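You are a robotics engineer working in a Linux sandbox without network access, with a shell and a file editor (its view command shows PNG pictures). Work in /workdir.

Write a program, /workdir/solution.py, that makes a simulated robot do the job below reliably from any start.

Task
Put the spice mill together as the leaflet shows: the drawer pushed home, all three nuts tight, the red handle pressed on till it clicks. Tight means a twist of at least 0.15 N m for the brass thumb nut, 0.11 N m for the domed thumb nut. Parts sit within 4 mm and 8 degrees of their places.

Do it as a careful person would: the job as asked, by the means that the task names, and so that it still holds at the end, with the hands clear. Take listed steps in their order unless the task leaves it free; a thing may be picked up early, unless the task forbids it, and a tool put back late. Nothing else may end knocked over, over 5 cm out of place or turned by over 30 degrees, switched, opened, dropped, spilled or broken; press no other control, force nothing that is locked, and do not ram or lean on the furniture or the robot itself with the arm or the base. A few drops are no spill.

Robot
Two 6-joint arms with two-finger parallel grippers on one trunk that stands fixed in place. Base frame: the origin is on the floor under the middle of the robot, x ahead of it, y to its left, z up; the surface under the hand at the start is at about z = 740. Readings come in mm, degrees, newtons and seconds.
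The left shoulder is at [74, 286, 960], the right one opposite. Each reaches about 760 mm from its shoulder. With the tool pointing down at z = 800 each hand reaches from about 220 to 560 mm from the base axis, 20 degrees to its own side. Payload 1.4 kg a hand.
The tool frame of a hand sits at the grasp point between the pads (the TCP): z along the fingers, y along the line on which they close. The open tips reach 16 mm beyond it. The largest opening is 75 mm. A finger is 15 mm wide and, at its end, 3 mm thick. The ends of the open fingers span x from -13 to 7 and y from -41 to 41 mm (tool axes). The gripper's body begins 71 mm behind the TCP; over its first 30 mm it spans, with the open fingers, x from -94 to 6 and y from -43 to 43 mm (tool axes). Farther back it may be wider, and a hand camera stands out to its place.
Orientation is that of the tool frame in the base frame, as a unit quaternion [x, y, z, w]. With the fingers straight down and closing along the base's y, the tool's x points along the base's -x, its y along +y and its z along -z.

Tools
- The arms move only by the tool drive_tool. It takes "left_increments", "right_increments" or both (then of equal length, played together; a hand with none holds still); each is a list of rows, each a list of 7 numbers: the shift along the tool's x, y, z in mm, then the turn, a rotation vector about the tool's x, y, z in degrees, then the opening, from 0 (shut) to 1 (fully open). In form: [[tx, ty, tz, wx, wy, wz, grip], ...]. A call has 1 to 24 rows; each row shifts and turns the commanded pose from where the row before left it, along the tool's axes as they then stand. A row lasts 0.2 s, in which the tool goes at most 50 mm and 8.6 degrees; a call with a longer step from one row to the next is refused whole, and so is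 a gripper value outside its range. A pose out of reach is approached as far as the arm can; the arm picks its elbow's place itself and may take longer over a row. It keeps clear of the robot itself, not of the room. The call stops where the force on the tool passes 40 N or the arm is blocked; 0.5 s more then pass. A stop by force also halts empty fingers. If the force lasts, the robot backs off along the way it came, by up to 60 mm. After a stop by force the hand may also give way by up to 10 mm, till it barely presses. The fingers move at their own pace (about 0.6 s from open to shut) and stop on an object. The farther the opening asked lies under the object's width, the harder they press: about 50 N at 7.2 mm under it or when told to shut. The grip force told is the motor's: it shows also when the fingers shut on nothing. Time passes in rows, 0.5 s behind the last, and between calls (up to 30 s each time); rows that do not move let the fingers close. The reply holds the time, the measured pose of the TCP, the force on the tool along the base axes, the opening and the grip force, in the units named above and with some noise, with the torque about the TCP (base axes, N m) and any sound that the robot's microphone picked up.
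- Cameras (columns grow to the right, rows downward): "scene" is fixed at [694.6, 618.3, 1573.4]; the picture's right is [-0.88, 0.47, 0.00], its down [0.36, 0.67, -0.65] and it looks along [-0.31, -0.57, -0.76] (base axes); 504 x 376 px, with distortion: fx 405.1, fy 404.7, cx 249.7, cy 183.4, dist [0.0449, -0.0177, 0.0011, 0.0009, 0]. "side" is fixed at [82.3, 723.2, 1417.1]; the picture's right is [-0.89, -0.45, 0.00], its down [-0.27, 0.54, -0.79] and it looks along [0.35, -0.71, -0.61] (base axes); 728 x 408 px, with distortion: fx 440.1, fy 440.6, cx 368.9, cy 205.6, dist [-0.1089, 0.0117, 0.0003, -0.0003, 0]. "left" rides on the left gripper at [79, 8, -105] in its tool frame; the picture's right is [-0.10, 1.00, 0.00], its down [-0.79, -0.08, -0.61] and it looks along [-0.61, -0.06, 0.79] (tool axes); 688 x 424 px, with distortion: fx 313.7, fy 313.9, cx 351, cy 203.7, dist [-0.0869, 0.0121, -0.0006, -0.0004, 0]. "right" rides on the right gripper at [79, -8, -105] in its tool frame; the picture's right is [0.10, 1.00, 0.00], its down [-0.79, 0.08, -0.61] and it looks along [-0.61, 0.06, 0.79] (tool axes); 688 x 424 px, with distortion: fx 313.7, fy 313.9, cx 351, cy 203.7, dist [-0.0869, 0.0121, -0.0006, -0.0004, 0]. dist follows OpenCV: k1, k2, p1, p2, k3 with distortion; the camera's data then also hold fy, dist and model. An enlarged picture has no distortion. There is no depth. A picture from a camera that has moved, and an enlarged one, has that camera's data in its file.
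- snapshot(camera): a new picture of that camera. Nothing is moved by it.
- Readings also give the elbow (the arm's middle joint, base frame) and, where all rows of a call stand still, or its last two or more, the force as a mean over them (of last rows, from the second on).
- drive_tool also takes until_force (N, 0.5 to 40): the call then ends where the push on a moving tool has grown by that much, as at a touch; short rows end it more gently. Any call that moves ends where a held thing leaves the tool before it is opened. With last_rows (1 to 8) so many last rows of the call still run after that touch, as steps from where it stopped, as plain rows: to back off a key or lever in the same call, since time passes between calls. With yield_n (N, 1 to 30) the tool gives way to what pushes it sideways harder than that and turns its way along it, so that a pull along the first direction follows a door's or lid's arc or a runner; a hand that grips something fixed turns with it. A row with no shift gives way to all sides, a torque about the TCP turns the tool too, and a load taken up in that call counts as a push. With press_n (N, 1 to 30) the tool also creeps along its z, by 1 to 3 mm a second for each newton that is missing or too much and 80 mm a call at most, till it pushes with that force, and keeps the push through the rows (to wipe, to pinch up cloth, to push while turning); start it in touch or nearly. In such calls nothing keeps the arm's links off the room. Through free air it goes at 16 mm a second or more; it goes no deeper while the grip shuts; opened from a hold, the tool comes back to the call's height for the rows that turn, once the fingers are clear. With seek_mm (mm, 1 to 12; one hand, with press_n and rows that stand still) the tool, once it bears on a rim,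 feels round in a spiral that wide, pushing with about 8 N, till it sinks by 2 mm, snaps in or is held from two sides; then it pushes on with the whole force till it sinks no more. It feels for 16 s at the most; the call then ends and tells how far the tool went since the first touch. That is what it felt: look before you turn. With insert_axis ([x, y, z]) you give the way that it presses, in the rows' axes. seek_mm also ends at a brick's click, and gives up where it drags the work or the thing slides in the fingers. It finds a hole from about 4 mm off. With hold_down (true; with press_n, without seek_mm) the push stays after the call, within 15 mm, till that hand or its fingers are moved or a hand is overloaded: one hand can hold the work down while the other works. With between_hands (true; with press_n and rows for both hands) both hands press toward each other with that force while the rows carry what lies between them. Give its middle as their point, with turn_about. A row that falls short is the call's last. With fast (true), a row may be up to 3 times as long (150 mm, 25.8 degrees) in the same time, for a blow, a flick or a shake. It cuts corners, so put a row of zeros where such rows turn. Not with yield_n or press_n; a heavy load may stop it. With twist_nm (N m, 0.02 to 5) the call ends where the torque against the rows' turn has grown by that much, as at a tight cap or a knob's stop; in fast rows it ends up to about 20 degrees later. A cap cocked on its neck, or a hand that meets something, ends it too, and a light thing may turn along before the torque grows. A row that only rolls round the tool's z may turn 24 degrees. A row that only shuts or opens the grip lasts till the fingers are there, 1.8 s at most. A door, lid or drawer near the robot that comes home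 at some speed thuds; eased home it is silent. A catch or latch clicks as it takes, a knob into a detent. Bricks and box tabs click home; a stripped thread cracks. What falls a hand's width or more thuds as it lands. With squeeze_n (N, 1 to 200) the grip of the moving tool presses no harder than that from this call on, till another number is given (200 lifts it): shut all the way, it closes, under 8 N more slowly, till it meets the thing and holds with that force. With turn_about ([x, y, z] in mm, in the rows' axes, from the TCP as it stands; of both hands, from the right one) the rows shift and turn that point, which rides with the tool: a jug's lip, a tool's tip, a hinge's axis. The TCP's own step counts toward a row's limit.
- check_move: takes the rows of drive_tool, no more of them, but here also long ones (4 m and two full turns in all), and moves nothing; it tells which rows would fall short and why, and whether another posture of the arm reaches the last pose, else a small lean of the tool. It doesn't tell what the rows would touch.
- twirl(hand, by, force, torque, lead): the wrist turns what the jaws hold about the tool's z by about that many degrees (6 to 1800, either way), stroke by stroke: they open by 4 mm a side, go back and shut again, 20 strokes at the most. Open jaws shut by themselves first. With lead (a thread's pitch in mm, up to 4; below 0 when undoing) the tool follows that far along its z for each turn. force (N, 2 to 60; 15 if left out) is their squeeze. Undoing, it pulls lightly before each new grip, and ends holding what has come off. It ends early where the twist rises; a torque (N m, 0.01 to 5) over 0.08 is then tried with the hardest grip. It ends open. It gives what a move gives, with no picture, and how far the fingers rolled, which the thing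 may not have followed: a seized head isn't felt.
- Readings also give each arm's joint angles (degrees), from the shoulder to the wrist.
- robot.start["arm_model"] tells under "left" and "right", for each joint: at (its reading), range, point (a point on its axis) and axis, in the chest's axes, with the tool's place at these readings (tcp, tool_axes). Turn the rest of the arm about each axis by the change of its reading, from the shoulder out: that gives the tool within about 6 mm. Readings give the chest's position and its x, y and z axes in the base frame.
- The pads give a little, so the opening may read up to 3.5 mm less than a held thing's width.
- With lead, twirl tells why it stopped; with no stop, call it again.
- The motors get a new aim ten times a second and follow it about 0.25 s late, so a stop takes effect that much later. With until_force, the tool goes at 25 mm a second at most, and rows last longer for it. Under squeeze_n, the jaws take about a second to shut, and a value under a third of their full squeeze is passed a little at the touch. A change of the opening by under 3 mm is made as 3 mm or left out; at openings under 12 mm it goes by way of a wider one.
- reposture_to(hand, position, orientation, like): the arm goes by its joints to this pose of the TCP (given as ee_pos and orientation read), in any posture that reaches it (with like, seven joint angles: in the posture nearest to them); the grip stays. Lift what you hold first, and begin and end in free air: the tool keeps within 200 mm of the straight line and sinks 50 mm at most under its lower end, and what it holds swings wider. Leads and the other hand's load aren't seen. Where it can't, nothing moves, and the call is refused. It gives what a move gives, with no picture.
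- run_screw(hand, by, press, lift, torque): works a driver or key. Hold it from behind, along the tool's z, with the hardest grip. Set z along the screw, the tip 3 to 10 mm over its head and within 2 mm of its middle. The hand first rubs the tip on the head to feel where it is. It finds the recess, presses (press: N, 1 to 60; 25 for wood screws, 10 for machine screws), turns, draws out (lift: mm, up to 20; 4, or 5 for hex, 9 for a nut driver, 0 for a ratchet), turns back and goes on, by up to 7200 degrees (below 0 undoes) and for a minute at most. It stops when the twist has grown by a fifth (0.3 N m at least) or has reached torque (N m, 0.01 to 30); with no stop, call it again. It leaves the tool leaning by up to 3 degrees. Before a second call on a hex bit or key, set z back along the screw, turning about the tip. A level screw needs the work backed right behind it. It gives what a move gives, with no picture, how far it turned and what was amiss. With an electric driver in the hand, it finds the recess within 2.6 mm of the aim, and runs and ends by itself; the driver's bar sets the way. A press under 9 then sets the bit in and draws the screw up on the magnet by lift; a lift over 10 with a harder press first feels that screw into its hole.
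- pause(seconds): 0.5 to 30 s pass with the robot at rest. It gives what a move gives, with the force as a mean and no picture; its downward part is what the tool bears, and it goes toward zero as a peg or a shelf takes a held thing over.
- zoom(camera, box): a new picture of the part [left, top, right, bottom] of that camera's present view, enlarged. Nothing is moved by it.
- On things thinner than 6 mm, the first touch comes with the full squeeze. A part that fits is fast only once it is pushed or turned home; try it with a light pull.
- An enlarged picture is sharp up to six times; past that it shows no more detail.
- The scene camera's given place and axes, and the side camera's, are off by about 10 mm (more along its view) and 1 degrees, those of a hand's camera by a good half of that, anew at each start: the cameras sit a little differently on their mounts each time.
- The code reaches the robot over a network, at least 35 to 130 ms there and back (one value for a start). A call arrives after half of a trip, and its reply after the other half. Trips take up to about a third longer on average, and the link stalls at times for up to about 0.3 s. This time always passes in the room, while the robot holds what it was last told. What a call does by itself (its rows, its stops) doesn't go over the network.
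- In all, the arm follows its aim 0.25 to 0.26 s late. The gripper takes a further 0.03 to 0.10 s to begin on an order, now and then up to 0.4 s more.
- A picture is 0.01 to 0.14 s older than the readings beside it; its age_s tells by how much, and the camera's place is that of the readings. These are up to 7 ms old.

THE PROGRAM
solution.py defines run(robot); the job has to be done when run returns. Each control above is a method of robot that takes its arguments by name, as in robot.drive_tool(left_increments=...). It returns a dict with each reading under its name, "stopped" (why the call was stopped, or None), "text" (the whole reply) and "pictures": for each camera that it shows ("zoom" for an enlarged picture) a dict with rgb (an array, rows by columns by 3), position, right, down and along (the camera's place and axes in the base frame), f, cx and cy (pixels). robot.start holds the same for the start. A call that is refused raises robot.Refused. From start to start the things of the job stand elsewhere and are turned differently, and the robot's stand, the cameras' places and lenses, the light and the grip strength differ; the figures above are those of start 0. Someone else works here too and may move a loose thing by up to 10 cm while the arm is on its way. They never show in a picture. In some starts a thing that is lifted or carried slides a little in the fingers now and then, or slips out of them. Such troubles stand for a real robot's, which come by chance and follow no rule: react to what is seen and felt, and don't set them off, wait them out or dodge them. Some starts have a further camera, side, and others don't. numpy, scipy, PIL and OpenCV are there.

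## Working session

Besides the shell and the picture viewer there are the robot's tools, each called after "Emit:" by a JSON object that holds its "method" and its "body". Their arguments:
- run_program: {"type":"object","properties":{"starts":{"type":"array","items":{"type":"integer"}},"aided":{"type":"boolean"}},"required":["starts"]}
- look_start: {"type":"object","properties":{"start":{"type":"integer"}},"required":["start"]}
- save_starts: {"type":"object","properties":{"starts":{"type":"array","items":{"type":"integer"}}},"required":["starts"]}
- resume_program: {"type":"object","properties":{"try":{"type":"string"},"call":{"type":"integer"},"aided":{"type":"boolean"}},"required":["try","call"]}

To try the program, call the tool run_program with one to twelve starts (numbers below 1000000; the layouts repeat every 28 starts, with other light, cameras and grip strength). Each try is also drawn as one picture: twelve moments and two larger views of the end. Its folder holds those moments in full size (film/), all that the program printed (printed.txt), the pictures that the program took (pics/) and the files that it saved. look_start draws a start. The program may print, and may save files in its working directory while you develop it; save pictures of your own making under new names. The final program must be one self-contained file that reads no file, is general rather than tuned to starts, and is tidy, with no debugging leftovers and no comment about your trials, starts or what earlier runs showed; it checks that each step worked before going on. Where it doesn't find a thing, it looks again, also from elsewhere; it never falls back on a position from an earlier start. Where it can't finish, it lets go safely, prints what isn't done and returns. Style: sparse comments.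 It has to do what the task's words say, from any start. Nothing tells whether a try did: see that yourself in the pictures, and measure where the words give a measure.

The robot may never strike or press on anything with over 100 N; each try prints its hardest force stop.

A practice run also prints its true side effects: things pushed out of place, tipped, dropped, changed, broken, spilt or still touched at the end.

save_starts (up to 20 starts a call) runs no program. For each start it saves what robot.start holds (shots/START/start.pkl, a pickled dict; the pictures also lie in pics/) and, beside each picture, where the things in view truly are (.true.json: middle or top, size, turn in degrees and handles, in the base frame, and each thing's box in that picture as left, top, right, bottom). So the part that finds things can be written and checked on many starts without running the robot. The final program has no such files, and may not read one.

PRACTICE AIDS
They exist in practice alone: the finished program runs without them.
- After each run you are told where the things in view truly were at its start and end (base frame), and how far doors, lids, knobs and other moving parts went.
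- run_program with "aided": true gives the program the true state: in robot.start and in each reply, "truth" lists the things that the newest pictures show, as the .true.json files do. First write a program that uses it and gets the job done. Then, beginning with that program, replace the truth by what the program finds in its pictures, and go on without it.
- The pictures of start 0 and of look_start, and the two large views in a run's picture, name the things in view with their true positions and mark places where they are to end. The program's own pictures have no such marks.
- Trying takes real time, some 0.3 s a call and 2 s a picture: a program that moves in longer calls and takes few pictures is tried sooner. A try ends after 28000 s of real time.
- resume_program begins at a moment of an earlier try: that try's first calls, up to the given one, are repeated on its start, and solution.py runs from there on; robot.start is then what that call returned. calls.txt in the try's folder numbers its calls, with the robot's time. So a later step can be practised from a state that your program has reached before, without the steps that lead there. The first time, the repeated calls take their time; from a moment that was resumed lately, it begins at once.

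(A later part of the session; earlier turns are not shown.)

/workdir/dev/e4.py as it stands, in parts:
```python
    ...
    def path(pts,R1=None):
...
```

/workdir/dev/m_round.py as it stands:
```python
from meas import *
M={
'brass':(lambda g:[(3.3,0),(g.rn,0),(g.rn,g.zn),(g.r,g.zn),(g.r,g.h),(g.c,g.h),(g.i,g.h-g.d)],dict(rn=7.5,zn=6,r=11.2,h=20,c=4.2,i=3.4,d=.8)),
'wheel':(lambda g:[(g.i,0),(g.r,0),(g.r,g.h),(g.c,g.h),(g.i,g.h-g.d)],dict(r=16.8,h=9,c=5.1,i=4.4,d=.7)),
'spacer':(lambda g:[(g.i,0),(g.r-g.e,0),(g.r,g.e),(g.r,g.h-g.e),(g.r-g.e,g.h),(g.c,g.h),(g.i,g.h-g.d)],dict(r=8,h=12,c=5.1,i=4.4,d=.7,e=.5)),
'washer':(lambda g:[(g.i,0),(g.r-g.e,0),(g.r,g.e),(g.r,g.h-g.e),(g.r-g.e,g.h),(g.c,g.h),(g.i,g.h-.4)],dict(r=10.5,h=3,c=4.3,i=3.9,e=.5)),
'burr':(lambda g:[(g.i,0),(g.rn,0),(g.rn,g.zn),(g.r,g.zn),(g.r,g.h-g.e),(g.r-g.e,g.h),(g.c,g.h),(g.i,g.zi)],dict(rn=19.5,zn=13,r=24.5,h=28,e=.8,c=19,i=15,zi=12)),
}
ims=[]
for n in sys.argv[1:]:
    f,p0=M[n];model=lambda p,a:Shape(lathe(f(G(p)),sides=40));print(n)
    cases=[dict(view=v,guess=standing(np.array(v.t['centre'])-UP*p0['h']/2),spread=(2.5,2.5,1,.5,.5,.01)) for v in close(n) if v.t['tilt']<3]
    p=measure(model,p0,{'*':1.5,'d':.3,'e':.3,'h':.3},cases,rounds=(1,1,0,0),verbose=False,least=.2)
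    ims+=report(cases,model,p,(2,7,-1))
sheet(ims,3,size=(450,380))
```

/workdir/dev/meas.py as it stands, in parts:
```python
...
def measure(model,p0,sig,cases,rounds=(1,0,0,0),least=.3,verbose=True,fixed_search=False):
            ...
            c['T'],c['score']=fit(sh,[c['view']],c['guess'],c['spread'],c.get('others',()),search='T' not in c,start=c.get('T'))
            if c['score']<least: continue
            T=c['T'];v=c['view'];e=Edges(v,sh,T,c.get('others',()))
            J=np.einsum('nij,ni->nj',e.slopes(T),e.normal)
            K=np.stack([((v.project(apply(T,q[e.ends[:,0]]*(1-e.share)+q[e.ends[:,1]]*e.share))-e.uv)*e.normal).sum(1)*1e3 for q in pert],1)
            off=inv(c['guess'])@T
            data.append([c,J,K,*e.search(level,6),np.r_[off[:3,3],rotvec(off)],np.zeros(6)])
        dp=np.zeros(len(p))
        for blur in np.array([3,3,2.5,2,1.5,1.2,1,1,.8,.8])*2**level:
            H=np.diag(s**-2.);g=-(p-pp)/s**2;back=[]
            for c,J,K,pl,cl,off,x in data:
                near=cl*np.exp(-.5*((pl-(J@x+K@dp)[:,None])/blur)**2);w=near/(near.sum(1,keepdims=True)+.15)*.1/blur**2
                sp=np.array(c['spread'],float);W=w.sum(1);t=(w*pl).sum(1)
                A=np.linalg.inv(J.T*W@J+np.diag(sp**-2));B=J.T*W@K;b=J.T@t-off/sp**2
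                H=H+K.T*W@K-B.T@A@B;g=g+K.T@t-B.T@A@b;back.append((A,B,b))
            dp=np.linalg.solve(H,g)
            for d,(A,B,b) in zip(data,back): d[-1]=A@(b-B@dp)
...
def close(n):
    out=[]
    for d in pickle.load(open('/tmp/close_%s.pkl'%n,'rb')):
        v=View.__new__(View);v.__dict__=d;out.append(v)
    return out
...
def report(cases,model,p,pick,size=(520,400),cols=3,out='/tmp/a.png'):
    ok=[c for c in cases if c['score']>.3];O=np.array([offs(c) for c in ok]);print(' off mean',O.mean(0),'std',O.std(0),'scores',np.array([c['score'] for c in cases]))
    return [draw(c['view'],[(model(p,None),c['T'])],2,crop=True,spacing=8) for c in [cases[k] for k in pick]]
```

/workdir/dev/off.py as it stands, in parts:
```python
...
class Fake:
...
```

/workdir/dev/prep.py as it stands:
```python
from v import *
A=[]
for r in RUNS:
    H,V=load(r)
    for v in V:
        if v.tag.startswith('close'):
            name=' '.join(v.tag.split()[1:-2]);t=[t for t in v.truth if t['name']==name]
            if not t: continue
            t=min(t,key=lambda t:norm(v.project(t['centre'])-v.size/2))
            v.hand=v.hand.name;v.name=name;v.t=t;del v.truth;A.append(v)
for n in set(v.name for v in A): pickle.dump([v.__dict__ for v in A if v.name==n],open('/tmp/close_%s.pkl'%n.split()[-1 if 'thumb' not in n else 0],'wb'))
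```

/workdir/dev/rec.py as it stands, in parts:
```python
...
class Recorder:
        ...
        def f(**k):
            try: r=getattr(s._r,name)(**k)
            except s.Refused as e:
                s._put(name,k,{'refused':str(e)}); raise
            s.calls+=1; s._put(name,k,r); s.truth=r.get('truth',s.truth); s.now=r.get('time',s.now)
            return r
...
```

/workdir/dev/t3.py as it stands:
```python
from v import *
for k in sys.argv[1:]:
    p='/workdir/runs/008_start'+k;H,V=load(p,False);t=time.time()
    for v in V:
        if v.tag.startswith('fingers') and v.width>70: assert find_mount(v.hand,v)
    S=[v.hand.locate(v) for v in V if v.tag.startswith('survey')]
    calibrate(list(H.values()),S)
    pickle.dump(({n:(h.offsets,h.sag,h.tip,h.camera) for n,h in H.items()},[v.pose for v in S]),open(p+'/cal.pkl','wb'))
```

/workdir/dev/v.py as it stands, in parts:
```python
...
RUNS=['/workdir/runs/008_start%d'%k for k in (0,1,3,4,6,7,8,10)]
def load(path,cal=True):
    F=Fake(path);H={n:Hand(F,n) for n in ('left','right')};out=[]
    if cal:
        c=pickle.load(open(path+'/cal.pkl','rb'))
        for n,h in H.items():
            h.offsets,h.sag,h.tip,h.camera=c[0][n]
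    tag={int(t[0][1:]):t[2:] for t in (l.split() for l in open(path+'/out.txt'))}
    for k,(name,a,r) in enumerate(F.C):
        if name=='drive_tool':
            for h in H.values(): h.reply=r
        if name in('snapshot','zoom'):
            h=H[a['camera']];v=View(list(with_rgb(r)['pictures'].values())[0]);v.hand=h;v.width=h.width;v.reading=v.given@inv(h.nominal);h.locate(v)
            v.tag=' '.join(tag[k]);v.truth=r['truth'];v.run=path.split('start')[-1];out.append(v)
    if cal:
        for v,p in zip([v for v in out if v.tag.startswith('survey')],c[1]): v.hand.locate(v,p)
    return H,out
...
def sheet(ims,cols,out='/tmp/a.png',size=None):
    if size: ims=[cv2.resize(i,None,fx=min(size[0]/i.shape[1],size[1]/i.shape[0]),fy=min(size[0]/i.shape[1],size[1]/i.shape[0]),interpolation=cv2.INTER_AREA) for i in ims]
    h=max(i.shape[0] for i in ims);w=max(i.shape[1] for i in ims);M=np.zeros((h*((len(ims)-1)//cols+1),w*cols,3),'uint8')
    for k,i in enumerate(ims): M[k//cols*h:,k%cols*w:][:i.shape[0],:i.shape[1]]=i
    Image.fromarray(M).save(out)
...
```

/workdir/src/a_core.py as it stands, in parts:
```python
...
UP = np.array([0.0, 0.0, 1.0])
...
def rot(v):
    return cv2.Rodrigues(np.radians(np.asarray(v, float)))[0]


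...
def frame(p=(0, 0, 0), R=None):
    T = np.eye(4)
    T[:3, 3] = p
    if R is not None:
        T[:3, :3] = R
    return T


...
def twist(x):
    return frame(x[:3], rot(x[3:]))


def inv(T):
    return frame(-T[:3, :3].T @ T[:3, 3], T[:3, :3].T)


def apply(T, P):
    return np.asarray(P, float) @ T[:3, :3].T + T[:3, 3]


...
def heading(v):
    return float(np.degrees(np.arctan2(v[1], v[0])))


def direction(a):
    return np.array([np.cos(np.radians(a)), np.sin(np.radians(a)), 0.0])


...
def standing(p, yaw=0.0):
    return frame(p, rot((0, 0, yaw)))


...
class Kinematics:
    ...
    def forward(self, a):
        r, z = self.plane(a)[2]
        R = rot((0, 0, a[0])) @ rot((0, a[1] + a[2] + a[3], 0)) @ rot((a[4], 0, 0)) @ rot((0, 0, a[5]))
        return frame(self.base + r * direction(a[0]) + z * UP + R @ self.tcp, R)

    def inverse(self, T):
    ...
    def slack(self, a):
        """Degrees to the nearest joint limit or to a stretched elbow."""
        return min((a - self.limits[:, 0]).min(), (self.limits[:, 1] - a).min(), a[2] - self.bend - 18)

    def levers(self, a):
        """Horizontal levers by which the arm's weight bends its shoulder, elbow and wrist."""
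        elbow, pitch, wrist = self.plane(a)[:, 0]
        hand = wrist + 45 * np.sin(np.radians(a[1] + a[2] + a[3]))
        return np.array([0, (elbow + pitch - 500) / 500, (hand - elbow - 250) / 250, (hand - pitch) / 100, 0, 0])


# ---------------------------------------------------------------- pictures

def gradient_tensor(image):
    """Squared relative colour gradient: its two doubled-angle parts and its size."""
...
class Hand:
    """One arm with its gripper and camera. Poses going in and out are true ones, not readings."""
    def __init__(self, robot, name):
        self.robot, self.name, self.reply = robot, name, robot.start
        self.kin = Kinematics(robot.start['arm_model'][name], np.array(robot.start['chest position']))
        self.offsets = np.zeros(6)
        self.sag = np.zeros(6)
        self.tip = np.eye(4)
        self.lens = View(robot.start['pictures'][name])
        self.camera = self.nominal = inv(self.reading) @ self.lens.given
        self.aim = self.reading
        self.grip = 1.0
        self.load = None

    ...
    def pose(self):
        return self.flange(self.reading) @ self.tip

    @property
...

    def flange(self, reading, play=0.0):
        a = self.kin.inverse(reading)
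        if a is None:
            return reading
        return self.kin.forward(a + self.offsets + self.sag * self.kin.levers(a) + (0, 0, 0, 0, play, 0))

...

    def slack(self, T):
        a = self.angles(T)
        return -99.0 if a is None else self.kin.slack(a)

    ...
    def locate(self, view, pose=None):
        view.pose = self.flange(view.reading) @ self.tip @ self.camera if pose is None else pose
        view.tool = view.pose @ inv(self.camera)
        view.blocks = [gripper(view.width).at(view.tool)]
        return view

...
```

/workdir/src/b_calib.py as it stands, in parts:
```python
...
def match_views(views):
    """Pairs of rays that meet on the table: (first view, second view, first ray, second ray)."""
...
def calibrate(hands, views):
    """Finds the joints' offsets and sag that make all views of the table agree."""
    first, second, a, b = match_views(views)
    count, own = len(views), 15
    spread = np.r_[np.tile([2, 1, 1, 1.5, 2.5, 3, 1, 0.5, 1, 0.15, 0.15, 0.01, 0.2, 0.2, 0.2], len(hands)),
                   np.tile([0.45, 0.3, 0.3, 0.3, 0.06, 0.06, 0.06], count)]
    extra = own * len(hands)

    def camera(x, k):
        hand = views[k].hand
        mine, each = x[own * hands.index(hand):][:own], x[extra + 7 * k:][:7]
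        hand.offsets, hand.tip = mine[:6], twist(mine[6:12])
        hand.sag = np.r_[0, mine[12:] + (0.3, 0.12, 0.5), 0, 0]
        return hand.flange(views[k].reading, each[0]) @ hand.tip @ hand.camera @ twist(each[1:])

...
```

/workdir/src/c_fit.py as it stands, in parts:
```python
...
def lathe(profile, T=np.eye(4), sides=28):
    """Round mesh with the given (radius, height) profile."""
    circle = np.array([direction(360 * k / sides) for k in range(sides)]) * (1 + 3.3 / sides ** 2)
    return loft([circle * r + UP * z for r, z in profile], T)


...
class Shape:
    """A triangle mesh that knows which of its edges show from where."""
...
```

View /tmp/a.png

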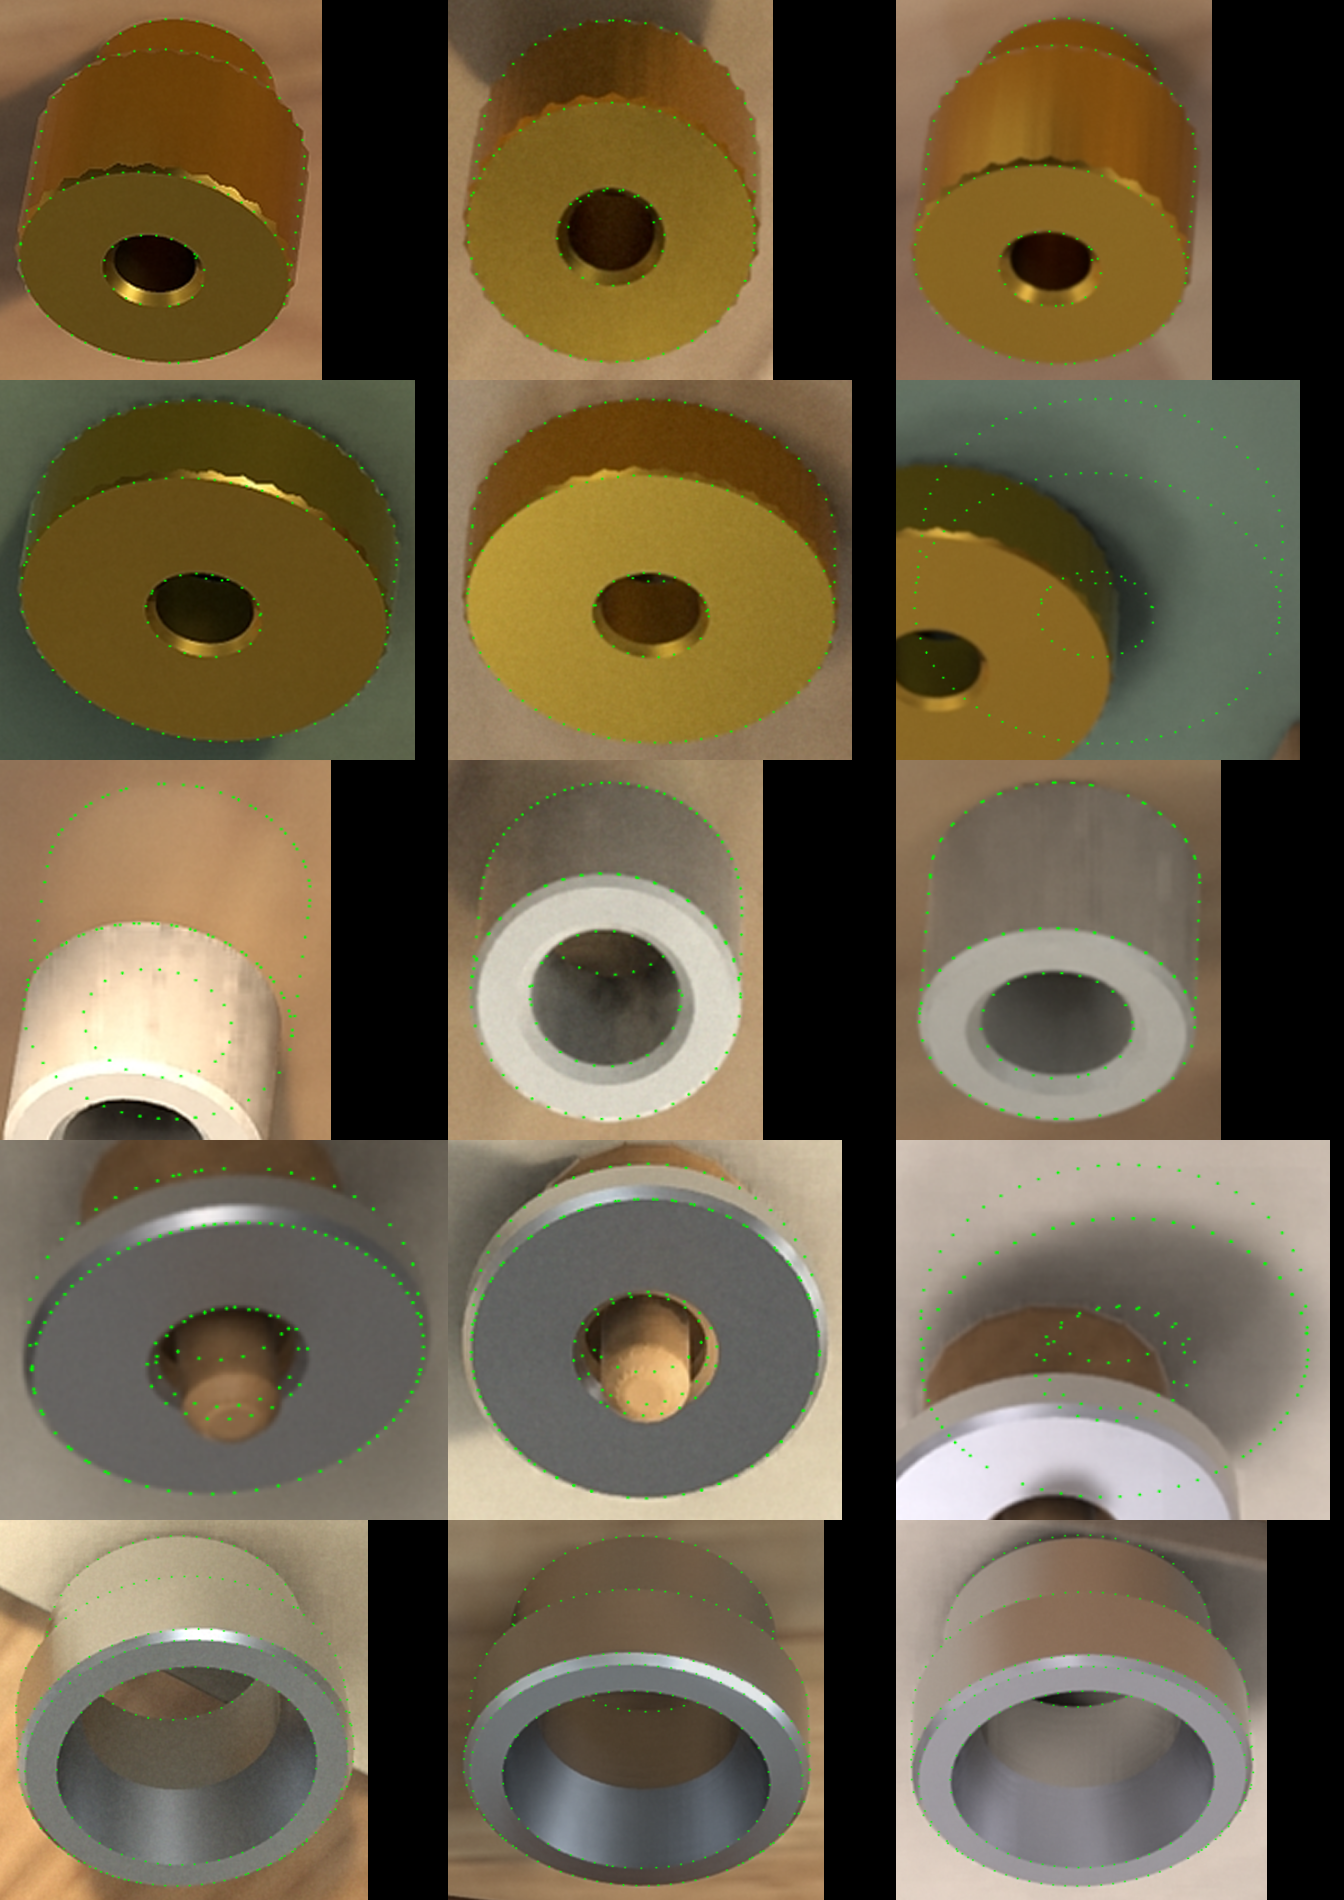

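```bash
cd /workdir/dev; cat > t_.py <<'EOF'
from meas import *
S={'brass':([(3.3,0),(7.8,0),(7.8,6.9),(11.3,6.9),(11.3,19.3),(10.9,20),(4.2,20),(3.4,19.2)],20),
'wheel':([(4.5,0),(16.8,0),(16.8,8.3),(16.4,9),(5.3,9),(4.5,8.2)],9),
'spacer':([(4.5,0),(7.5,0),(8,.5),(8,11.5),(7.5,12),(5.3,12),(4.5,11.2)],12),
'washer':([(3.6,0),(10,0),(10.5,.5),(10.5,2.5),(10,3),(4.2,3),(3.6,2.4)],3),
'burr':([(14.5,0),(19.6,0),(19.6,15.5),(24.5,15.5),(24.5,27),(23.5,28),(19,28),(14.5,14.5)],28)}
R={}
for n,(pr,h) in S.items():
    sh=Shape(lathe(pr))
    for v in close(n):
        if v.t['tilt']>3: continue
        g=standing(np.array(v.t['centre'])-UP*h/2);T,s=fit(sh,[v],g,(8,8,1.5,.5,.5,.01))
        R.setdefault((int(v.run),v.hand,n,tuple(int(x) for x in v.t['centre'][:2])),[]).append('%5.1f %5.1f %4.1f (%.2f)'%(*(T-g)[:3,3],s))
for k in sorted(R): print('%2d %-5s %-6s %-12s'%k,' | '.join(R[k]))
EOF
python3 t_.py
```

```text
 0 left  washer (379, 215)     3.6 -10.1 -0.0 (0.64) |   4.0  -8.6  0.1 (0.69) |   3.9  -9.9  0.8 (0.62)
 0 right brass  (317, -149)   -4.7 -10.0  1.9 (0.76) |  -3.8 -11.0  1.9 (0.75) |  -3.3  -9.4  1.3 (0.77)
 0 right spacer (306, -415)   -8.4 -12.4  2.0 (0.75) |  -8.3 -12.8  2.3 (0.78) |  -6.9 -12.0  2.1 (0.77)
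 0 right wheel  (459, -250)   -6.4 -13.8  1.9 (0.70) |  -5.8 -14.8  1.7 (0.67) |  -4.6 -12.4  0.4 (0.73)
 1 left  brass  (596, 108)    -3.8 -13.4 -0.2 (0.70) |  -3.5 -14.0 -1.2 (0.69) |  -3.4 -12.6 -0.5 (0.69)
 1 left  burr   (512, 47)     -7.2 -14.0 -0.0 (0.74) |  -4.1 -11.4 -1.4 (0.71) |  -5.9 -11.7 -0.7 (0.69)
 1 left  washer (431, 170)    -2.0  -9.1  0.1 (0.62) |  -1.8  -8.5  0.8 (0.70) |  -1.1 -10.9  1.1 (0.71)
 1 right spacer (629, -307)  -18.4 -17.0 -1.1 (0.77) | -20.0 -16.9 -1.2 (0.78) | -17.6 -17.3 -0.8 (0.78)
 1 right wheel  (440, -185)  -14.4  -7.8  0.2 (0.81) | -14.4  -8.7  0.7 (0.71) | -12.3  -8.4  0.1 (0.76)
 3 left  burr   (463, -2)      5.0  -1.2  1.7 (0.74) |   3.2  -3.9  1.6 (0.76)
 3 left  washer (329, 165)     5.8  -0.0  1.1 (0.74) |   7.1   0.3  1.0 (0.74) |   6.1  -1.0  1.3 (0.75)
 3 right brass  (341, -43)     4.4  -1.2  3.2 (0.76) |   3.3  -1.1  2.7 (0.65) |   6.0  -0.8  2.0 (0.74)
 3 right spacer (333, -150)    3.7  -1.4  1.7 (0.64) |   4.2  -2.3  1.8 (0.65) |   5.7  -1.1  1.9 (0.66)
 3 right wheel  (440, -618)    2.6  -5.6  4.1 (0.66) |   4.7  -6.8  4.4 (0.71) |   3.6  -7.2  4.1 (0.66)
 4 left  washer (278, 271)    -2.5  -1.3 -0.3 (0.70) |  -2.4  -0.2 -0.3 (0.68) |  -2.0  -0.4 -1.0 (0.72)
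 4 right brass  (227, -16)    -3.8   0.9  0.7 (0.70) |  -5.3   0.9  2.0 (0.71) |   0.4   0.8 -0.0 (0.01)
 4 right burr   (299, -21)    -3.7   0.8  0.1 (0.74) |  -5.1   0.9  0.8 (0.83) |  -2.2  -0.3  0.5 (0.71)
 4 right spacer (298, -241)   -3.6  -0.5 -0.0 (0.74) |  -4.3   0.8  0.3 (0.77) |  -3.6  -0.0 -0.0 (0.75)
 6 left  brass  (437, 47)     -7.0 -10.1 -0.9 (0.73) |  -5.9  -8.4 -0.6 (0.75) |  -6.9 -11.0 -0.9 (0.74)
 6 left  burr   (265, 78)     -5.4  -7.2  0.1 (0.75) |  -4.2  -6.2  0.2 (0.73) |  -7.0  -8.8  0.4 (0.74)
 6 left  washer (329, 65)     -5.9  -7.4  0.3 (0.71) |  -4.7  -7.2  0.2 (0.72) |  -6.7  -9.0  1.2 (0.72)
 6 right spacer (543, -536)  -21.0 -12.5 -1.1 (0.81) | -21.0 -12.5 -1.1 (0.80) | -21.1 -12.5 -1.1 (0.81)
 6 right wheel  (272, -594)  -23.1  -5.1  2.0 (0.73) | -22.9  -6.4  1.7 (0.72) | -23.0  -6.5  2.5 (0.76)
 7 left  burr   (510, 309)     7.0 -12.8 -2.2 (0.73) |   6.1 -12.1 -2.1 (0.74) |   7.4 -16.0 -1.8 (0.69)
 7 left  washer (432, 160)     2.0 -12.3 -0.9 (0.70) |   2.3 -10.2 -0.3 (0.75) |   2.3 -13.3  0.5 (0.75)
 7 right brass  (659, -8)     -2.7 -17.9 -2.2 (0.70)
 7 right spacer (610, -416)  -16.3 -16.1 -0.7 (0.72) | -17.3 -15.4 -0.9 (0.74) | -15.7 -15.2 -0.7 (0.70)
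 7 right wheel  (456, -405)  -16.0 -10.5  0.2 (0.66) | -16.1  -9.3 -0.1 (0.64) | -15.6 -11.8  0.7 (0.69)
 8 left  burr   (388, 98)     -0.8   2.2 -1.0 (0.73) |  -2.3   2.5 -0.1 (0.72) |  -3.4  -0.2  0.2 (0.78)
 8 left  washer (285, 219)    -4.6   2.1 -0.5 (0.70) |  -4.5   1.9  0.1 (0.71) |  -3.7   1.9  0.9 (0.67)
 8 right brass  (273, -93)   -17.5  17.5  1.2 (0.67)
 8 right brass  (318, -144)    0.0   0.0  0.0 (0.00) |   0.3   0.3  0.0 (0.01)
 8 right spacer (294, -165)   -1.6   1.8  0.2 (0.64) |  -1.5   1.2  0.5 (0.63) |  -1.5   1.8  0.3 (0.61)
 8 right wheel  (213, -167)   -1.6   1.2  1.2 (0.70) |  -1.7   0.8  1.3 (0.71) |  -2.9   0.3 -0.2 (0.52)
10 left  burr   (434, 215)    -0.6 -11.9 -2.6 (0.64) |  -0.7 -10.3 -2.4 (0.65) |  -1.1 -14.2 -2.3 (0.67)
10 left  washer (379, 65)     -3.4 -10.7 -0.3 (0.64) |  -2.5  -9.8 -0.2 (0.63) |  -4.8 -12.6  1.2 (0.66)
10 right brass  (310, -172)   -8.3  -8.5  0.1 (0.68) |  -8.7  -7.9  0.3 (0.59) |  -7.2  -7.7  0.2 (0.66)
10 right wheel  (433, -422)  -13.2 -11.1  0.4 (0.67) | -13.3 -11.8  0.7 (0.66) | -12.3 -12.3  0.9 (0.67)
```

```bash
cd /workdir; python3 - <<'EOF'
p='src/a_core.py';s=open(p).read()
s=s.replace("""        self.tip = np.eye(4)
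""","""        self.root = self.tip = np.eye(4)
""")
s=s.replace("        return self.flange(self.reading) @ self.tip\n","        return self.true(self.reading)\n")
a=s.index("    def flange");b=s.index("    def slack(self, T)")
s=s[:a]+'''    def true(self, reading, play=0.0):
        a = self.kin.inverse(reading)
        return reading if a is None else self.pose_at(a + (0, 0, 0, 0, play, 0))

    def pose_at(self, a):
        return self.root @ self.kin.forward(a + self.offsets + self.sag * self.kin.levers(a)) @ self.tip

    def angles(self, T):
        """The joint readings at which the tool is truly at T, or None."""
        a = self.kin.inverse(inv(self.root) @ T @ inv(self.tip))
        return None if a is None else a - self.offsets - self.sag * self.kin.levers(a - self.offsets)

'''+s[b:]
s=s.replace("self.flange(view.reading) @ self.tip @ self.camera","self.true(view.reading) @ self.camera")
open(p,'w').write(s)
p='src/b_calib.py';s=open(p).read()
s=s.replace("len(views), 15\n","len(views), 21\n")
s=s.replace("[2, 1, 1, 1.5, 2.5, 3, 1, 0.5, 1, 0.15, 0.15, 0.01, 0.2, 0.2, 0.2]","[2, 1, 1, 1.5, 2.5, 3, 1, 0.5, 1, 0.15, 0.15, 0.01, 0.2, 0.2, 0.2, 3, 3, 3, 0.4, 0.4, 0.01]")
s=s.replace("mine[12:] + (0.3, 0.12, 0.5), 0, 0]","mine[12:15] + (0.45, 0.2, 0.62), 0, 0]\n        hand.root = frame(hand.kin.base) @ twist(mine[15:]) @ frame(-hand.kin.base)")
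s=s.replace("hand.flange(views[k].reading, each[0]) @ hand.tip @ hand.camera","hand.true(views[k].reading, each[0]) @ hand.camera")
s=s.replace("    first, second, a, b = match_views(views)\n","    first, second, a, b = match_views(views)\n")
open(p,'w').write(s)
p='dev/v.py';s=open(p).read()
s=s.replace("h.tip,h.camera=c","h.tip,h.root,h.camera=c");open(p,'w').write(s)
p='dev/t3.py';s=open(p).read()
s=s.replace("h.tip,h.camera","h.tip,h.root,h.camera").replace("for k in sys","_m=match_views\ndef cached(views):\n    f=p+'/match.pkl'\n    if not os.path.exists(f): pickle.dump(_m(views),open(f,'wb'))\n    return pickle.load(open(f,'rb'))\nimport v as _v;_v.match_views=cached\nfor k in sys");open(p,'w').write(s)
EOF
cd dev; export OMP_NUM_THREADS=1 OPENBLAS_NUM_THREADS=1; time (python3 t3.py 0 1 3 4 > /tmp/o1 & python3 t3.py 6 7 8 10 > /tmp/o2; wait); cat /tmp/o1 /tmp/o2; python3 prep.py; python3 t_.py | awk '{printf "%s %s %s %s %s :", $1,$2,$3,$4,$5; for(i=6;i<=NF;i+=5) printf " %s,%s,%s", $i,$(i+1),$(i+2); print ""}' | grep -E '^(1|3|7) '
```

```text
calib 0.89 3436 [[-0.9  -0.02  1.   -2.28  0.05 -2.74  0.4   0.88 -0.3  -0.03  0.05 -0.   -0.01 -0.01  0.07 -0.26 -2.71 -0.27  0.37 -1.22 -0.  ]
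 [-0.31  0.68  0.35  1.23  2.71 -5.36 -0.98 -0.03 -0.34  0.1   0.01 -0.    0.02  0.04  0.08  0.26  2.71 -0.09  0.25 -0.95 -0.  ]] [0.09 0.09 0.11 0.09 0.03 0.03 0.02]
calib 0.89 3250 [[-2.28 -0.01  0.36 -0.93 -2.48 -0.27 -0.78  0.39 -0.39 -0.18  0.02 -0.   -0.04  0.04  0.1  -0.84 -0.45  0.94 -0.08 -0.42 -0.  ]
 [-1.62  0.32  0.87  3.17  0.05  3.36  0.01 -0.43 -0.38  0.08 -0.1   0.   -0.1   0.09  0.14  0.84  0.45 -0.18 -0.2  -0.73 -0.  ]] [0.1  0.07 0.1  0.04 0.03 0.03 0.03]
calib 0.8 1910 [[-0.35  0.32  0.47 -2.06 -0.76  2.85 -0.2   0.79 -0.39 -0.02 -0.16 -0.    0.02  0.05  0.1  -0.07 -3.14 -0.06  0.18 -1.04 -0.  ]
 [ 0.02  0.04  0.08 -0.96  1.33 -0.77 -0.65 -0.18 -0.05 -0.03 -0.19  0.   -0.1   0.03 -0.02  0.07  3.14  1.13 -0.03 -0.37  0.  ]] [0.09 0.08 0.11 0.06 0.03 0.02 0.03]
calib 0.82 2452 [[ 0.07  0.17  0.76 -0.54  1.38  2.82 -0.28 -0.09 -0.32 -0.04 -0.26  0.    0.05  0.05  0.12  0.02  0.05 -0.23  0.32 -0.99  0.  ]
 [ 0.   -0.    0.52  0.21  1.01  1.18  0.    0.61 -0.46 -0.07 -0.23 -0.   -0.02  0.08  0.14 -0.02 -0.05 -0.23 -0.08 -0.53  0.  ]] [0.06 0.06 0.1  0.08 0.02 0.02 0.03]
calib 0.82 2555 [[-0.64  0.1   0.55 -0.3   1.56 -0.78 -0.97  0.46 -0.32 -0.1  -0.25 -0.    0.02  0.08  0.09 -0.52  0.92  0.31  0.24 -0.61 -0.  ]
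 [-1.77  0.37  0.85  2.31 -1.53  1.59 -0.48 -0.83 -0.33  0.08 -0.23  0.   -0.05  0.04  0.1   0.52 -0.92  0.39 -0.27 -0.68 -0.  ]] [0.13 0.06 0.11 0.07 0.03 0.02 0.02]
calib 0.87 3201 [[-1.65 -0.26  0.4  -1.9  -0.22 -0.17 -0.61 -0.02 -0.25 -0.06 -0.12  0.   -0.02 -0.01  0.09 -0.9   1.07 -0.32  0.18 -0.52 -0.  ]
 [-2.55 -0.36  0.88  1.81 -2.13  2.58  0.06 -0.21 -0.36  0.08  0.07  0.    0.02  0.05  0.12  0.9  -1.07 -0.07 -0.03 -0.22 -0.  ]] [0.1  0.07 0.08 0.06 0.02 0.03 0.03]
calib 0.87 3099 [[ 0.49  0.13  0.3   0.74  0.07  1.13 -0.46  0.45 -0.52  0.26 -0.04 -0.   -0.16  0.07  0.2   0.23 -1.49 -0.81  0.33 -0.61  0.  ]
 [ 0.58  0.26  0.44 -0.3   0.77 -0.45 -1.14  0.07 -0.27 -0.02 -0.17 -0.   -0.01  0.06  0.08 -0.23  1.49  0.66 -0.07 -0.61  0.  ]] [0.11 0.07 0.09 0.09 0.02 0.03 0.04]
calib 0.91 4038 [[-0.07  0.31  0.32 -0.71  2.98 -3.01 -0.42  0.73 -0.58 -0.16 -0.01 -0.    0.05  0.11  0.18 -0.22  0.04  0.59  0.43 -0.84 -0.  ]
 [-0.94  0.17  0.63  1.97  1.44 -1.16 -1.02 -0.04 -0.25 -0.19 -0.1  -0.   -0.08  0.05  0.08  0.22 -0.04 -0.13 -0.   -0.63 -0.  ]] [0.08 0.07 0.13 0.09 0.03 0.02 0.03]
1 left brass (596, 108) : -3.5,-11.9,0.1 -3.4,-12.1,-0.8 -2.6,-10.6,-0.1
1 left burr (512, 47) : -6.8,-12.9,0.2 -3.6,-8.9,-0.9 -5.5,-10.2,-0.5
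1 left washer (431, 170) : -1.7,-8.1,0.2 -1.6,-7.0,1.1 -1.4,-10.7,1.2
1 right spacer (629, -307) : -15.9,-16.1,0.3 -17.5,-15.4,-0.1 -14.9,-15.2,0.7
1 right wheel (440, -185) : -12.5,-7.3,0.6 -12.9,-7.7,0.9 -10.4,-8.8,0.8
3 left burr (463, -2) : 7.5,0.8,-0.4 5.5,-2.8,-0.3
3 left washer (329, 165) : 7.2,0.2,0.3 8.0,0.7,0.5 7.1,-1.8,0.9
3 right brass (341, -43) : 5.8,-0.3,1.3 4.3,-0.0,1.2 7.5,-0.7,0.8
3 right spacer (333, -150) : 4.5,-0.2,0.7 4.7,-0.6,1.0 6.5,-0.8,1.3
3 right wheel (440, -618) : 2.2,-3.0,2.4 3.2,-4.7,2.8 2.2,-4.7,2.5
7 left burr (510, 309) : 7.5,-10.2,0.6 6.9,-9.9,0.3 8.2,-13.3,0.7
7 left washer (432, 160) : 2.9,-10.0,0.2 3.2,-8.1,0.9 3.4,-11.5,1.3
7 right brass (659, -8) : -1.9,-16.6,-1.1
7 right spacer (610, -416) : -13.8,-15.4,0.4 -14.9,-14.5,0.1 -13.2,-14.2,0.5
7 right wheel (456, -405) : -13.7,-10.2,1.1 -13.9,-8.9,0.6 -13.3,-11.8,1.4
real	1m36.449s
user	2m59.394s
sys	0m5.172s
```

```bash
cd /workdir/dev; cat > t4.py <<'EOF'
from meas import *
S={'brass':([(3.3,0),(7.8,0),(7.8,6.9),(11.3,6.9),(11.3,19.3),(10.9,20),(4.2,20),(3.4,19.2)],20),
'wheel':([(4.5,0),(16.8,0),(16.8,8.3),(16.4,9),(5.3,9),(4.5,8.2)],9),
'spacer':([(4.5,0),(7.5,0),(8,.5),(8,11.5),(7.5,12),(5.3,12),(4.5,11.2)],12),
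'washer':([(3.6,0),(10,0),(10.5,.5),(10.5,2.5),(10,3),(4.2,3),(3.6,2.4)],3),
'burr':([(14.5,0),(19.6,0),(19.6,15.5),(24.5,15.5),(24.5,27),(23.5,28),(19,28),(14.5,14.5)],28)}
if not os.path.exists('/tmp/obs.pkl'):
  O=[]
  for n,(pr,h) in S.items():
    sh=Shape(lathe(pr))
    for v in close(n):
        if v.t['tilt']>3: continue
        g=standing(np.array(v.t['centre'])-UP*h/2);T,s=fit(sh,[v],g,(8,8,1.5,.5,.5,.01))
        if s>.55 and (v.run,n)!=('8','brass'): O.append((v.run,v.hand,n,v.reading,apply(inv(v.pose),T[:3,3]),g[:3,3]))
  pickle.dump(O,open('/tmp/obs.pkl','wb'))
O=pickle.load(open('/tmp/obs.pkl','rb'))
HH={}
for r in RUNS:
    F=Fake(r);c=pickle.load(open(r+'/cal.pkl','rb'))
    for n in ('left','right'):
        h=HH[r.split('start')[-1],n]=Hand(F,n);h.offsets,h.sag,h.tip,h.root,h.camera=c[0][n]
def feats(h,a):
    R=h.kin.forward(a)[:3,:3];a5=direction(a[0]+90);a6=rot((0,0,a[0]))@rot((0,a[1]+a[2]+a[3],0))@[1,0,0]
    t=lambda ax,v:ax@np.cross(v,-UP)
    L=h.kin.levers(a)
    return {'5z':(3,t(a5,R[:,2])),'5x':(3,t(a5,R[:,0])),'6z':(4,t(a6,R[:,2])),'6x':(4,t(a6,R[:,0])),'6s':(4,np.tanh(20*t(a6,R[:,2]+.15*R[:,0]))),
      '7x':(5,t(R[:,2],R[:,0])),'7s':(5,np.tanh(20*t(R[:,2],R[:,0]))),'2':(1,L[1]),'3':(2,L[2]),
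      'g1':(0,a[0]/57),'g2':(1,(a[1]-20)/57),'g3':(2,(a[2]-90)/57),'g4':(3,(a[3]-70)/57),'g5':(4,a[4]/57),'g6':(5,a[5]/57)}
rows=[];y=[];runs=sorted({o[0] for o in O});grp=sorted({o[:3] for o in O})
for run,hn,n,rd,pc,tr in O:
    h=HH[run,hn];a=h.kin.inverse(rd);P=lambda a:apply(h.pose_at(a)@h.camera,pc);p=P(a)
    J=np.array([(P(a+.01*e)-p)*100 for e in np.eye(6)]).T;f=feats(h,a)
    g=np.zeros((3,3*len(grp)));k=grp.index((run,hn,n));g[:,3*k:3*k+3]=np.eye(3)
    rows.append((np.array([J[:,j]*v for j,v in f.values()]).T,g));y.append(tr-p)
A=np.vstack([r[0] for r in rows]);B=np.vstack([r[1] for r in rows]);y=np.hstack(y);Q=np.eye(len(y))-B@np.linalg.pinv(B);A=Q@A;y=Q@y;names=list(f)
print('base',y.reshape(-1,3).std(0));sel=[]
for it in range(6):
    res=[(np.std(y-A[:,sel+[k]]@np.linalg.lstsq(A[:,sel+[k]],y,rcond=None)[0]),k) for k in range(len(names)) if k not in sel];res.sort();sel.append(res[0][1])
    x=np.linalg.lstsq(A[:,sel],y,rcond=None)[0];print([names[k] for k in sel],x,(y-A[:,sel]@x).reshape(-1,3).std(0),[(names[k],round(s,2)) for s,k in res[1:3]])
EOF
python3 t4.py
```

```text
base [0.69 0.9  0.3 ]
['g5'] [-0.78] [0.45 0.45 0.3 ] [('6z', np.float64(0.41)), ('6x', np.float64(0.45))]
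['g5', 'g1'] [-0.95 -0.27] [0.42 0.44 0.33] [('g2', np.float64(0.4)), ('3', np.float64(0.4))]
['g5', 'g1', 'g2'] [-0.99 -0.32  0.08] [0.42 0.45 0.31] [('2', np.float64(0.4)), ('3', np.float64(0.4))]
['g5', 'g1', 'g2', '6z'] [-5.24 -0.36  0.09 -4.39] [0.4  0.45 0.31] [('g3', np.float64(0.39)), ('6x', np.float64(0.39))]
['g5', 'g1', 'g2', '6z', 'g3'] [-5.1  -0.34  0.2  -4.26  0.09] [0.41 0.44 0.31] [('6s', np.float64(0.39)), ('2', np.float64(0.39))]
['g5', 'g1', 'g2', '6z', 'g3', 'g4'] [-4.43 -0.31  0.33 -3.6   0.28  0.27] [0.4  0.43 0.31] [('6s', np.float64(0.39)), ('2', np.float64(0.39))]
```

```bash
cd /workdir; python3 - <<'EOF'
p='src/a_core.py';s=open(p).read()
a=s.index("        hand = wrist + 45");b=s.index("\n\n# ---------------------------------------------------------------- pictures")
s=s[:a]+'''        pitch_sine, yaw_sine = np.sin(np.radians([a[1] + a[2] + a[3], a[4]]))
        hand = wrist + 45 * pitch_sine
        sideways = yaw_sine * np.cos(np.radians(a[1] + a[2] + a[3]))
        return np.array([0, (elbow + pitch - 500) / 500, (hand - elbow - 250) / 250, (hand - pitch) / 100, sideways, 0])
'''+s[b:]
s=s.replace("Horizontal levers by which the arm's weight bends its shoulder, elbow and wrist.","Levers by which the arm's weight bends its joints.")
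open(p,'w').write(s)
p='src/b_calib.py';s=open(p).read()
s=s.replace("(0.45, 0.2, 0.62), 0, 0]","(0.45, 0.25, 0.72), 0.75, 0]").replace("0.2, 0.2, 0.2, 3, 3, 3, 0.4, 0.4, 0.01]","0.1, 0.06, 0.08, 3, 3, 3, 0.4, 0.8, 0.01]").replace("[0.45, 0.3, 0.3, 0.3, 0.06, 0.06, 0.06]","[0.15, 0.25, 0.25, 0.25, 0.05, 0.05, 0.05]")
open(p,'w').write(s)
EOF
cd dev; export OMP_NUM_THREADS=1 OPENBLAS_NUM_THREADS=1; time (python3 t3.py 0 1 3 4 > /tmp/o1 & python3 t3.py 6 7 8 10 > /tmp/o2; wait); cat /tmp/o1; python3 prep.py; rm /tmp/obs.pkl; python3 t4.py | head -4
```

```text
calib 0.89 3434 [[-0.88  0.16  1.01 -2.32  0.06 -2.73  0.24  0.91 -0.23 -0.03  0.05 -0.   -0.02 -0.    0.01 -0.21 -3.01 -0.49  0.35 -1.43 -0.  ]
 [-0.38  0.87  0.28  1.31  2.68 -5.41 -1.35 -0.02 -0.31  0.12 -0.02 -0.   -0.    0.01  0.02  0.21  3.01 -0.94  0.25 -1.23 -0.  ]] [0.06 0.08 0.09 0.06 0.02 0.02 0.02]
calib 0.88 3243 [[-2.32 -0.06  0.38 -0.95 -2.47 -0.26 -0.97  0.4  -0.27 -0.19  0.02 -0.   -0.02  0.    0.01 -0.88 -0.71  0.66 -0.09 -0.4  -0.  ]
 [-1.69  0.35  0.95  3.18  0.02  3.32 -0.23 -0.42 -0.52  0.08 -0.11  0.   -0.06  0.01  0.04  0.88  0.71 -0.84 -0.23 -0.88 -0.  ]] [0.06 0.07 0.09 0.03 0.02 0.02 0.03]
calib 0.8 1905 [[-0.32  0.51  0.42 -2.05 -0.71  2.9  -0.31  0.81 -0.45 -0.03 -0.14 -0.    0.    0.01  0.02 -0.08 -3.49 -0.4   0.18 -1.24 -0.  ]
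 [-0.12  0.14  0.21 -1.    1.24 -0.89 -0.94 -0.18  0.09 -0.02 -0.22  0.   -0.04  0.   -0.01  0.08  3.49  0.78 -0.01 -0.61 -0.  ]] [0.05 0.06 0.09 0.04 0.02 0.02 0.02]
calib 0.82 2444 [[ 0.06  0.4   0.73 -0.55  1.41  2.85 -0.33 -0.07 -0.38 -0.04 -0.26  0.    0.01  0.01  0.02  0.02 -0.08 -0.46  0.3  -1.23  0.  ]
 [-0.05  0.04  0.52  0.23  1.    1.18  0.01  0.64 -0.62 -0.07 -0.23 -0.   -0.02  0.01  0.03 -0.02  0.08 -0.57 -0.1  -0.61 -0.  ]] [0.04 0.06 0.08 0.06 0.02 0.02 0.02]
base [0.46 0.42 0.27]
['g5'] [-0.2] [0.42 0.39 0.29] [('6z', np.float64(0.37)), ('6x', np.float64(0.37))]
['g5', 'g1'] [-0.37 -0.27] [0.39 0.38 0.31] [('g2', np.float64(0.36)), ('2', np.float64(0.37))]
['g5', 'g1', 'g2'] [-0.42 -0.33  0.09] [0.39 0.38 0.29] [('2', np.float64(0.36)), ('g3', np.float64(0.36))]
real	0m15.583s
user	0m29.805s
sys	0m0.310s
```

```bash
cd /workdir; sed -i 's/(0.45, 0.25, 0.72), 0.75, 0\]/(0.45, 0.25, 0.73), 0.9, 0]/' src/b_calib.py; cd dev; cat >> t4.py <<'EOF'
X={}
for run in runs:
    o=[o for o in O if o[0]==run];p=np.array([apply(HH[run,x[1]].true(x[3])@HH[run,x[1]].camera,x[4]) for x in o]);t=np.array([x[5] for x in o])
    a=p-p.mean(0);b=t-t.mean(0);th=np.degrees(np.arctan2((b[:,0]*a[:,1]-b[:,1]*a[:,0]).sum(),(a[:,:2]*b[:,:2]).sum()))
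    X[run]=standing(p.mean(0)*(1,1,0),th)@frame(-t.mean(0)*(1,1,0));e=p-apply(X[run],t);print(run,round(th,2),e.mean(0),e.std(0))
pickle.dump(X,open('/workdir/dev/gauge.pkl','wb'))
EOF
export OMP_NUM_THREADS=1;python3 t4.py | tail -8; python3 - <<'EOF'
p='meas.py';s=open(p).read()
s=s.replace("v.__dict__=d;out.append(v)","v.__dict__=d;X=pickle.load(open('/workdir/dev/gauge.pkl','rb'))[v.run];v.c=apply(X,v.t['centre']);v.yaw=v.t['yaw']+heading(X[:,0]);out.append(v)")
s=s.replace("np.array([3,3,2.5,2,1.5,1.2,1,1,.8,.8])*2**level","np.array([3,3,2.5,2,1.5,1.2,1,1,.8,.8] if level else [1.5,1.5,1.2,1.2,1,1,.8,.8])*2**level")
s=s.replace("'scores',np.array([c['score'] for c in cases]))","'scores',np.percentile([c['score'] for c in cases],[0,10,25,50,75]))")
open(p,'w').write(s)
p='m_round.py';s=open(p).read()
a=s.index("M={");b=s.index("ims=[]")
s=s[:a]+'''M={
'brass':(lambda g:[(g.i,0),(g.rn,0),(g.rn,g.zn),(g.r,g.zn),(g.r,20-g.e),(g.t,20),(g.c,20),(g.i,20-g.c+g.i)],dict(rn=7.8,zn=7,r=11.35,t=10.9,e=.6,c=4.2,i=3.35)),
'wheel':(lambda g:[(g.i,0),(g.r,0),(g.r,9-g.e),(g.t,9),(g.c,9),(g.i,9-g.c+g.i)],dict(r=16.85,t=16.4,e=.6,c=5.3,i=4.5)),
'spacer':(lambda g:[(g.i,.6),(g.c,0),(g.t,0),(g.r,g.r-g.t),(g.r,12-g.r+g.t),(g.t,12),(g.c,12),(g.i,12-g.c+g.i)],dict(r=8,t=7.4,c=5.2,i=4.5)),
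'washer':(lambda g:[(g.i,0),(g.t,0),(g.r,g.r-g.t),(g.r,3-g.r+g.t),(g.t,3),(g.c,3),(g.i,3-g.c+g.i)],dict(r=10.5,t=10,c=4.2,i=3.65)),
'burr':(lambda g:[(g.i,0),(g.rn-1,0),(g.rn,1),(g.rn,g.zn),(g.r,g.zn),(g.r,28-g.r+g.t),(g.t,28),(g.c,28),(g.i,g.zi)],dict(rn=19.65,zn=16,r=24.5,t=23.5,c=19,i=14.5,zi=14.5)),
}
'''+s[b:]
s=s.replace("np.array(v.t['centre'])-UP*p0['h']/2","v.c-UP*v.t['size'][2]/2").replace("(2.5,2.5,1,.5,.5,.01)","(1.2,1.2,.8,.3,.3,.01)").replace("{'*':1.5,'d':.3,'e':.3,'h':.3}","{'*':1,'e':.2}").replace("(1,1,0,0)","(0,0,0)").replace("(2,7,-1))","(2,-1))").replace("sheet(ims,3,size=(450,380))","sheet(ims,5,size=(330,330))")
open(p,'w').write(s)
EOF
python3 m_round.py brass wheel spacer washer burr
```

```text
0 -1.08 [-0.   -0.    0.68] [0.44 0.72 0.3 ]
1 -1.78 [-0.    0.   -0.02] [0.66 1.06 0.64]
10 -1.14 [-0.    0.    0.56] [0.49 0.99 0.56]
3 -0.43 [-0.   -0.    0.65] [0.62 1.01 0.76]
4 -0.27 [0.   0.   0.22] [0.41 0.41 0.51]
6 -1.13 [-0.    0.    0.22] [0.69 0.84 0.8 ]
7 -1.7 [ 0.   -0.    0.33] [0.42 0.64 0.5 ]
8 0.32 [-0.   -0.   -0.23] [0.82 0.6  0.58]
brass
rn=7.71(0.05), zn=7.32(0.06), r=11.28(0.02), t=11.04(0.02), e=0.73(0.13), c=4.17(0.02), i=3.32(0.02)
 off mean [-0.25 -0.   -0.08  0.02  0.01 -0.  ] std [0.47 0.88 0.4  0.04 0.04 0.  ] scores [0.   0.01 0.7  0.74 0.8 ]
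wheel
r=16.72(0.02), t=16.63(0.02), e=0.46(0.16), c=5.30(0.02), i=4.48(0.02)
 off mean [-0.02 -0.46  0.1   0.01  0.03 -0.  ] std [0.59 0.85 0.64 0.07 0.04 0.  ] scores [0.52 0.7  0.72 0.74 0.8 ]
spacer
r=8.04(0.01), t=7.54(0.02), c=5.25(0.02), i=4.43(0.02)
 off mean [ 0.09 -0.42  0.11  0.01  0.01  0.  ] std [0.56 0.6  0.24 0.02 0.04 0.  ] scores [0.63 0.67 0.69 0.77 0.8 ]
washer
r=10.54(0.01), t=10.03(0.01), c=4.16(0.02), i=3.56(0.02)
 off mean [ 0.1   0.44  0.13  0.    0.01 -0.  ] std [0.43 0.71 0.31 0.02 0.03 0.  ] scores [0.62 0.65 0.68 0.71 0.73]
burr
rn=19.96(0.04), zn=15.92(0.05), r=24.53(0.03), t=23.52(0.03), c=18.96(0.02), i=14.73(0.04), zi=15.73(0.30)
 off mean [-0.09  0.54 -0.09  0.05  0.01 -0.  ] std [0.51 0.61 0.3  0.06 0.07 0.  ] scores [0.66 0.71 0.74 0.76 0.79]
```

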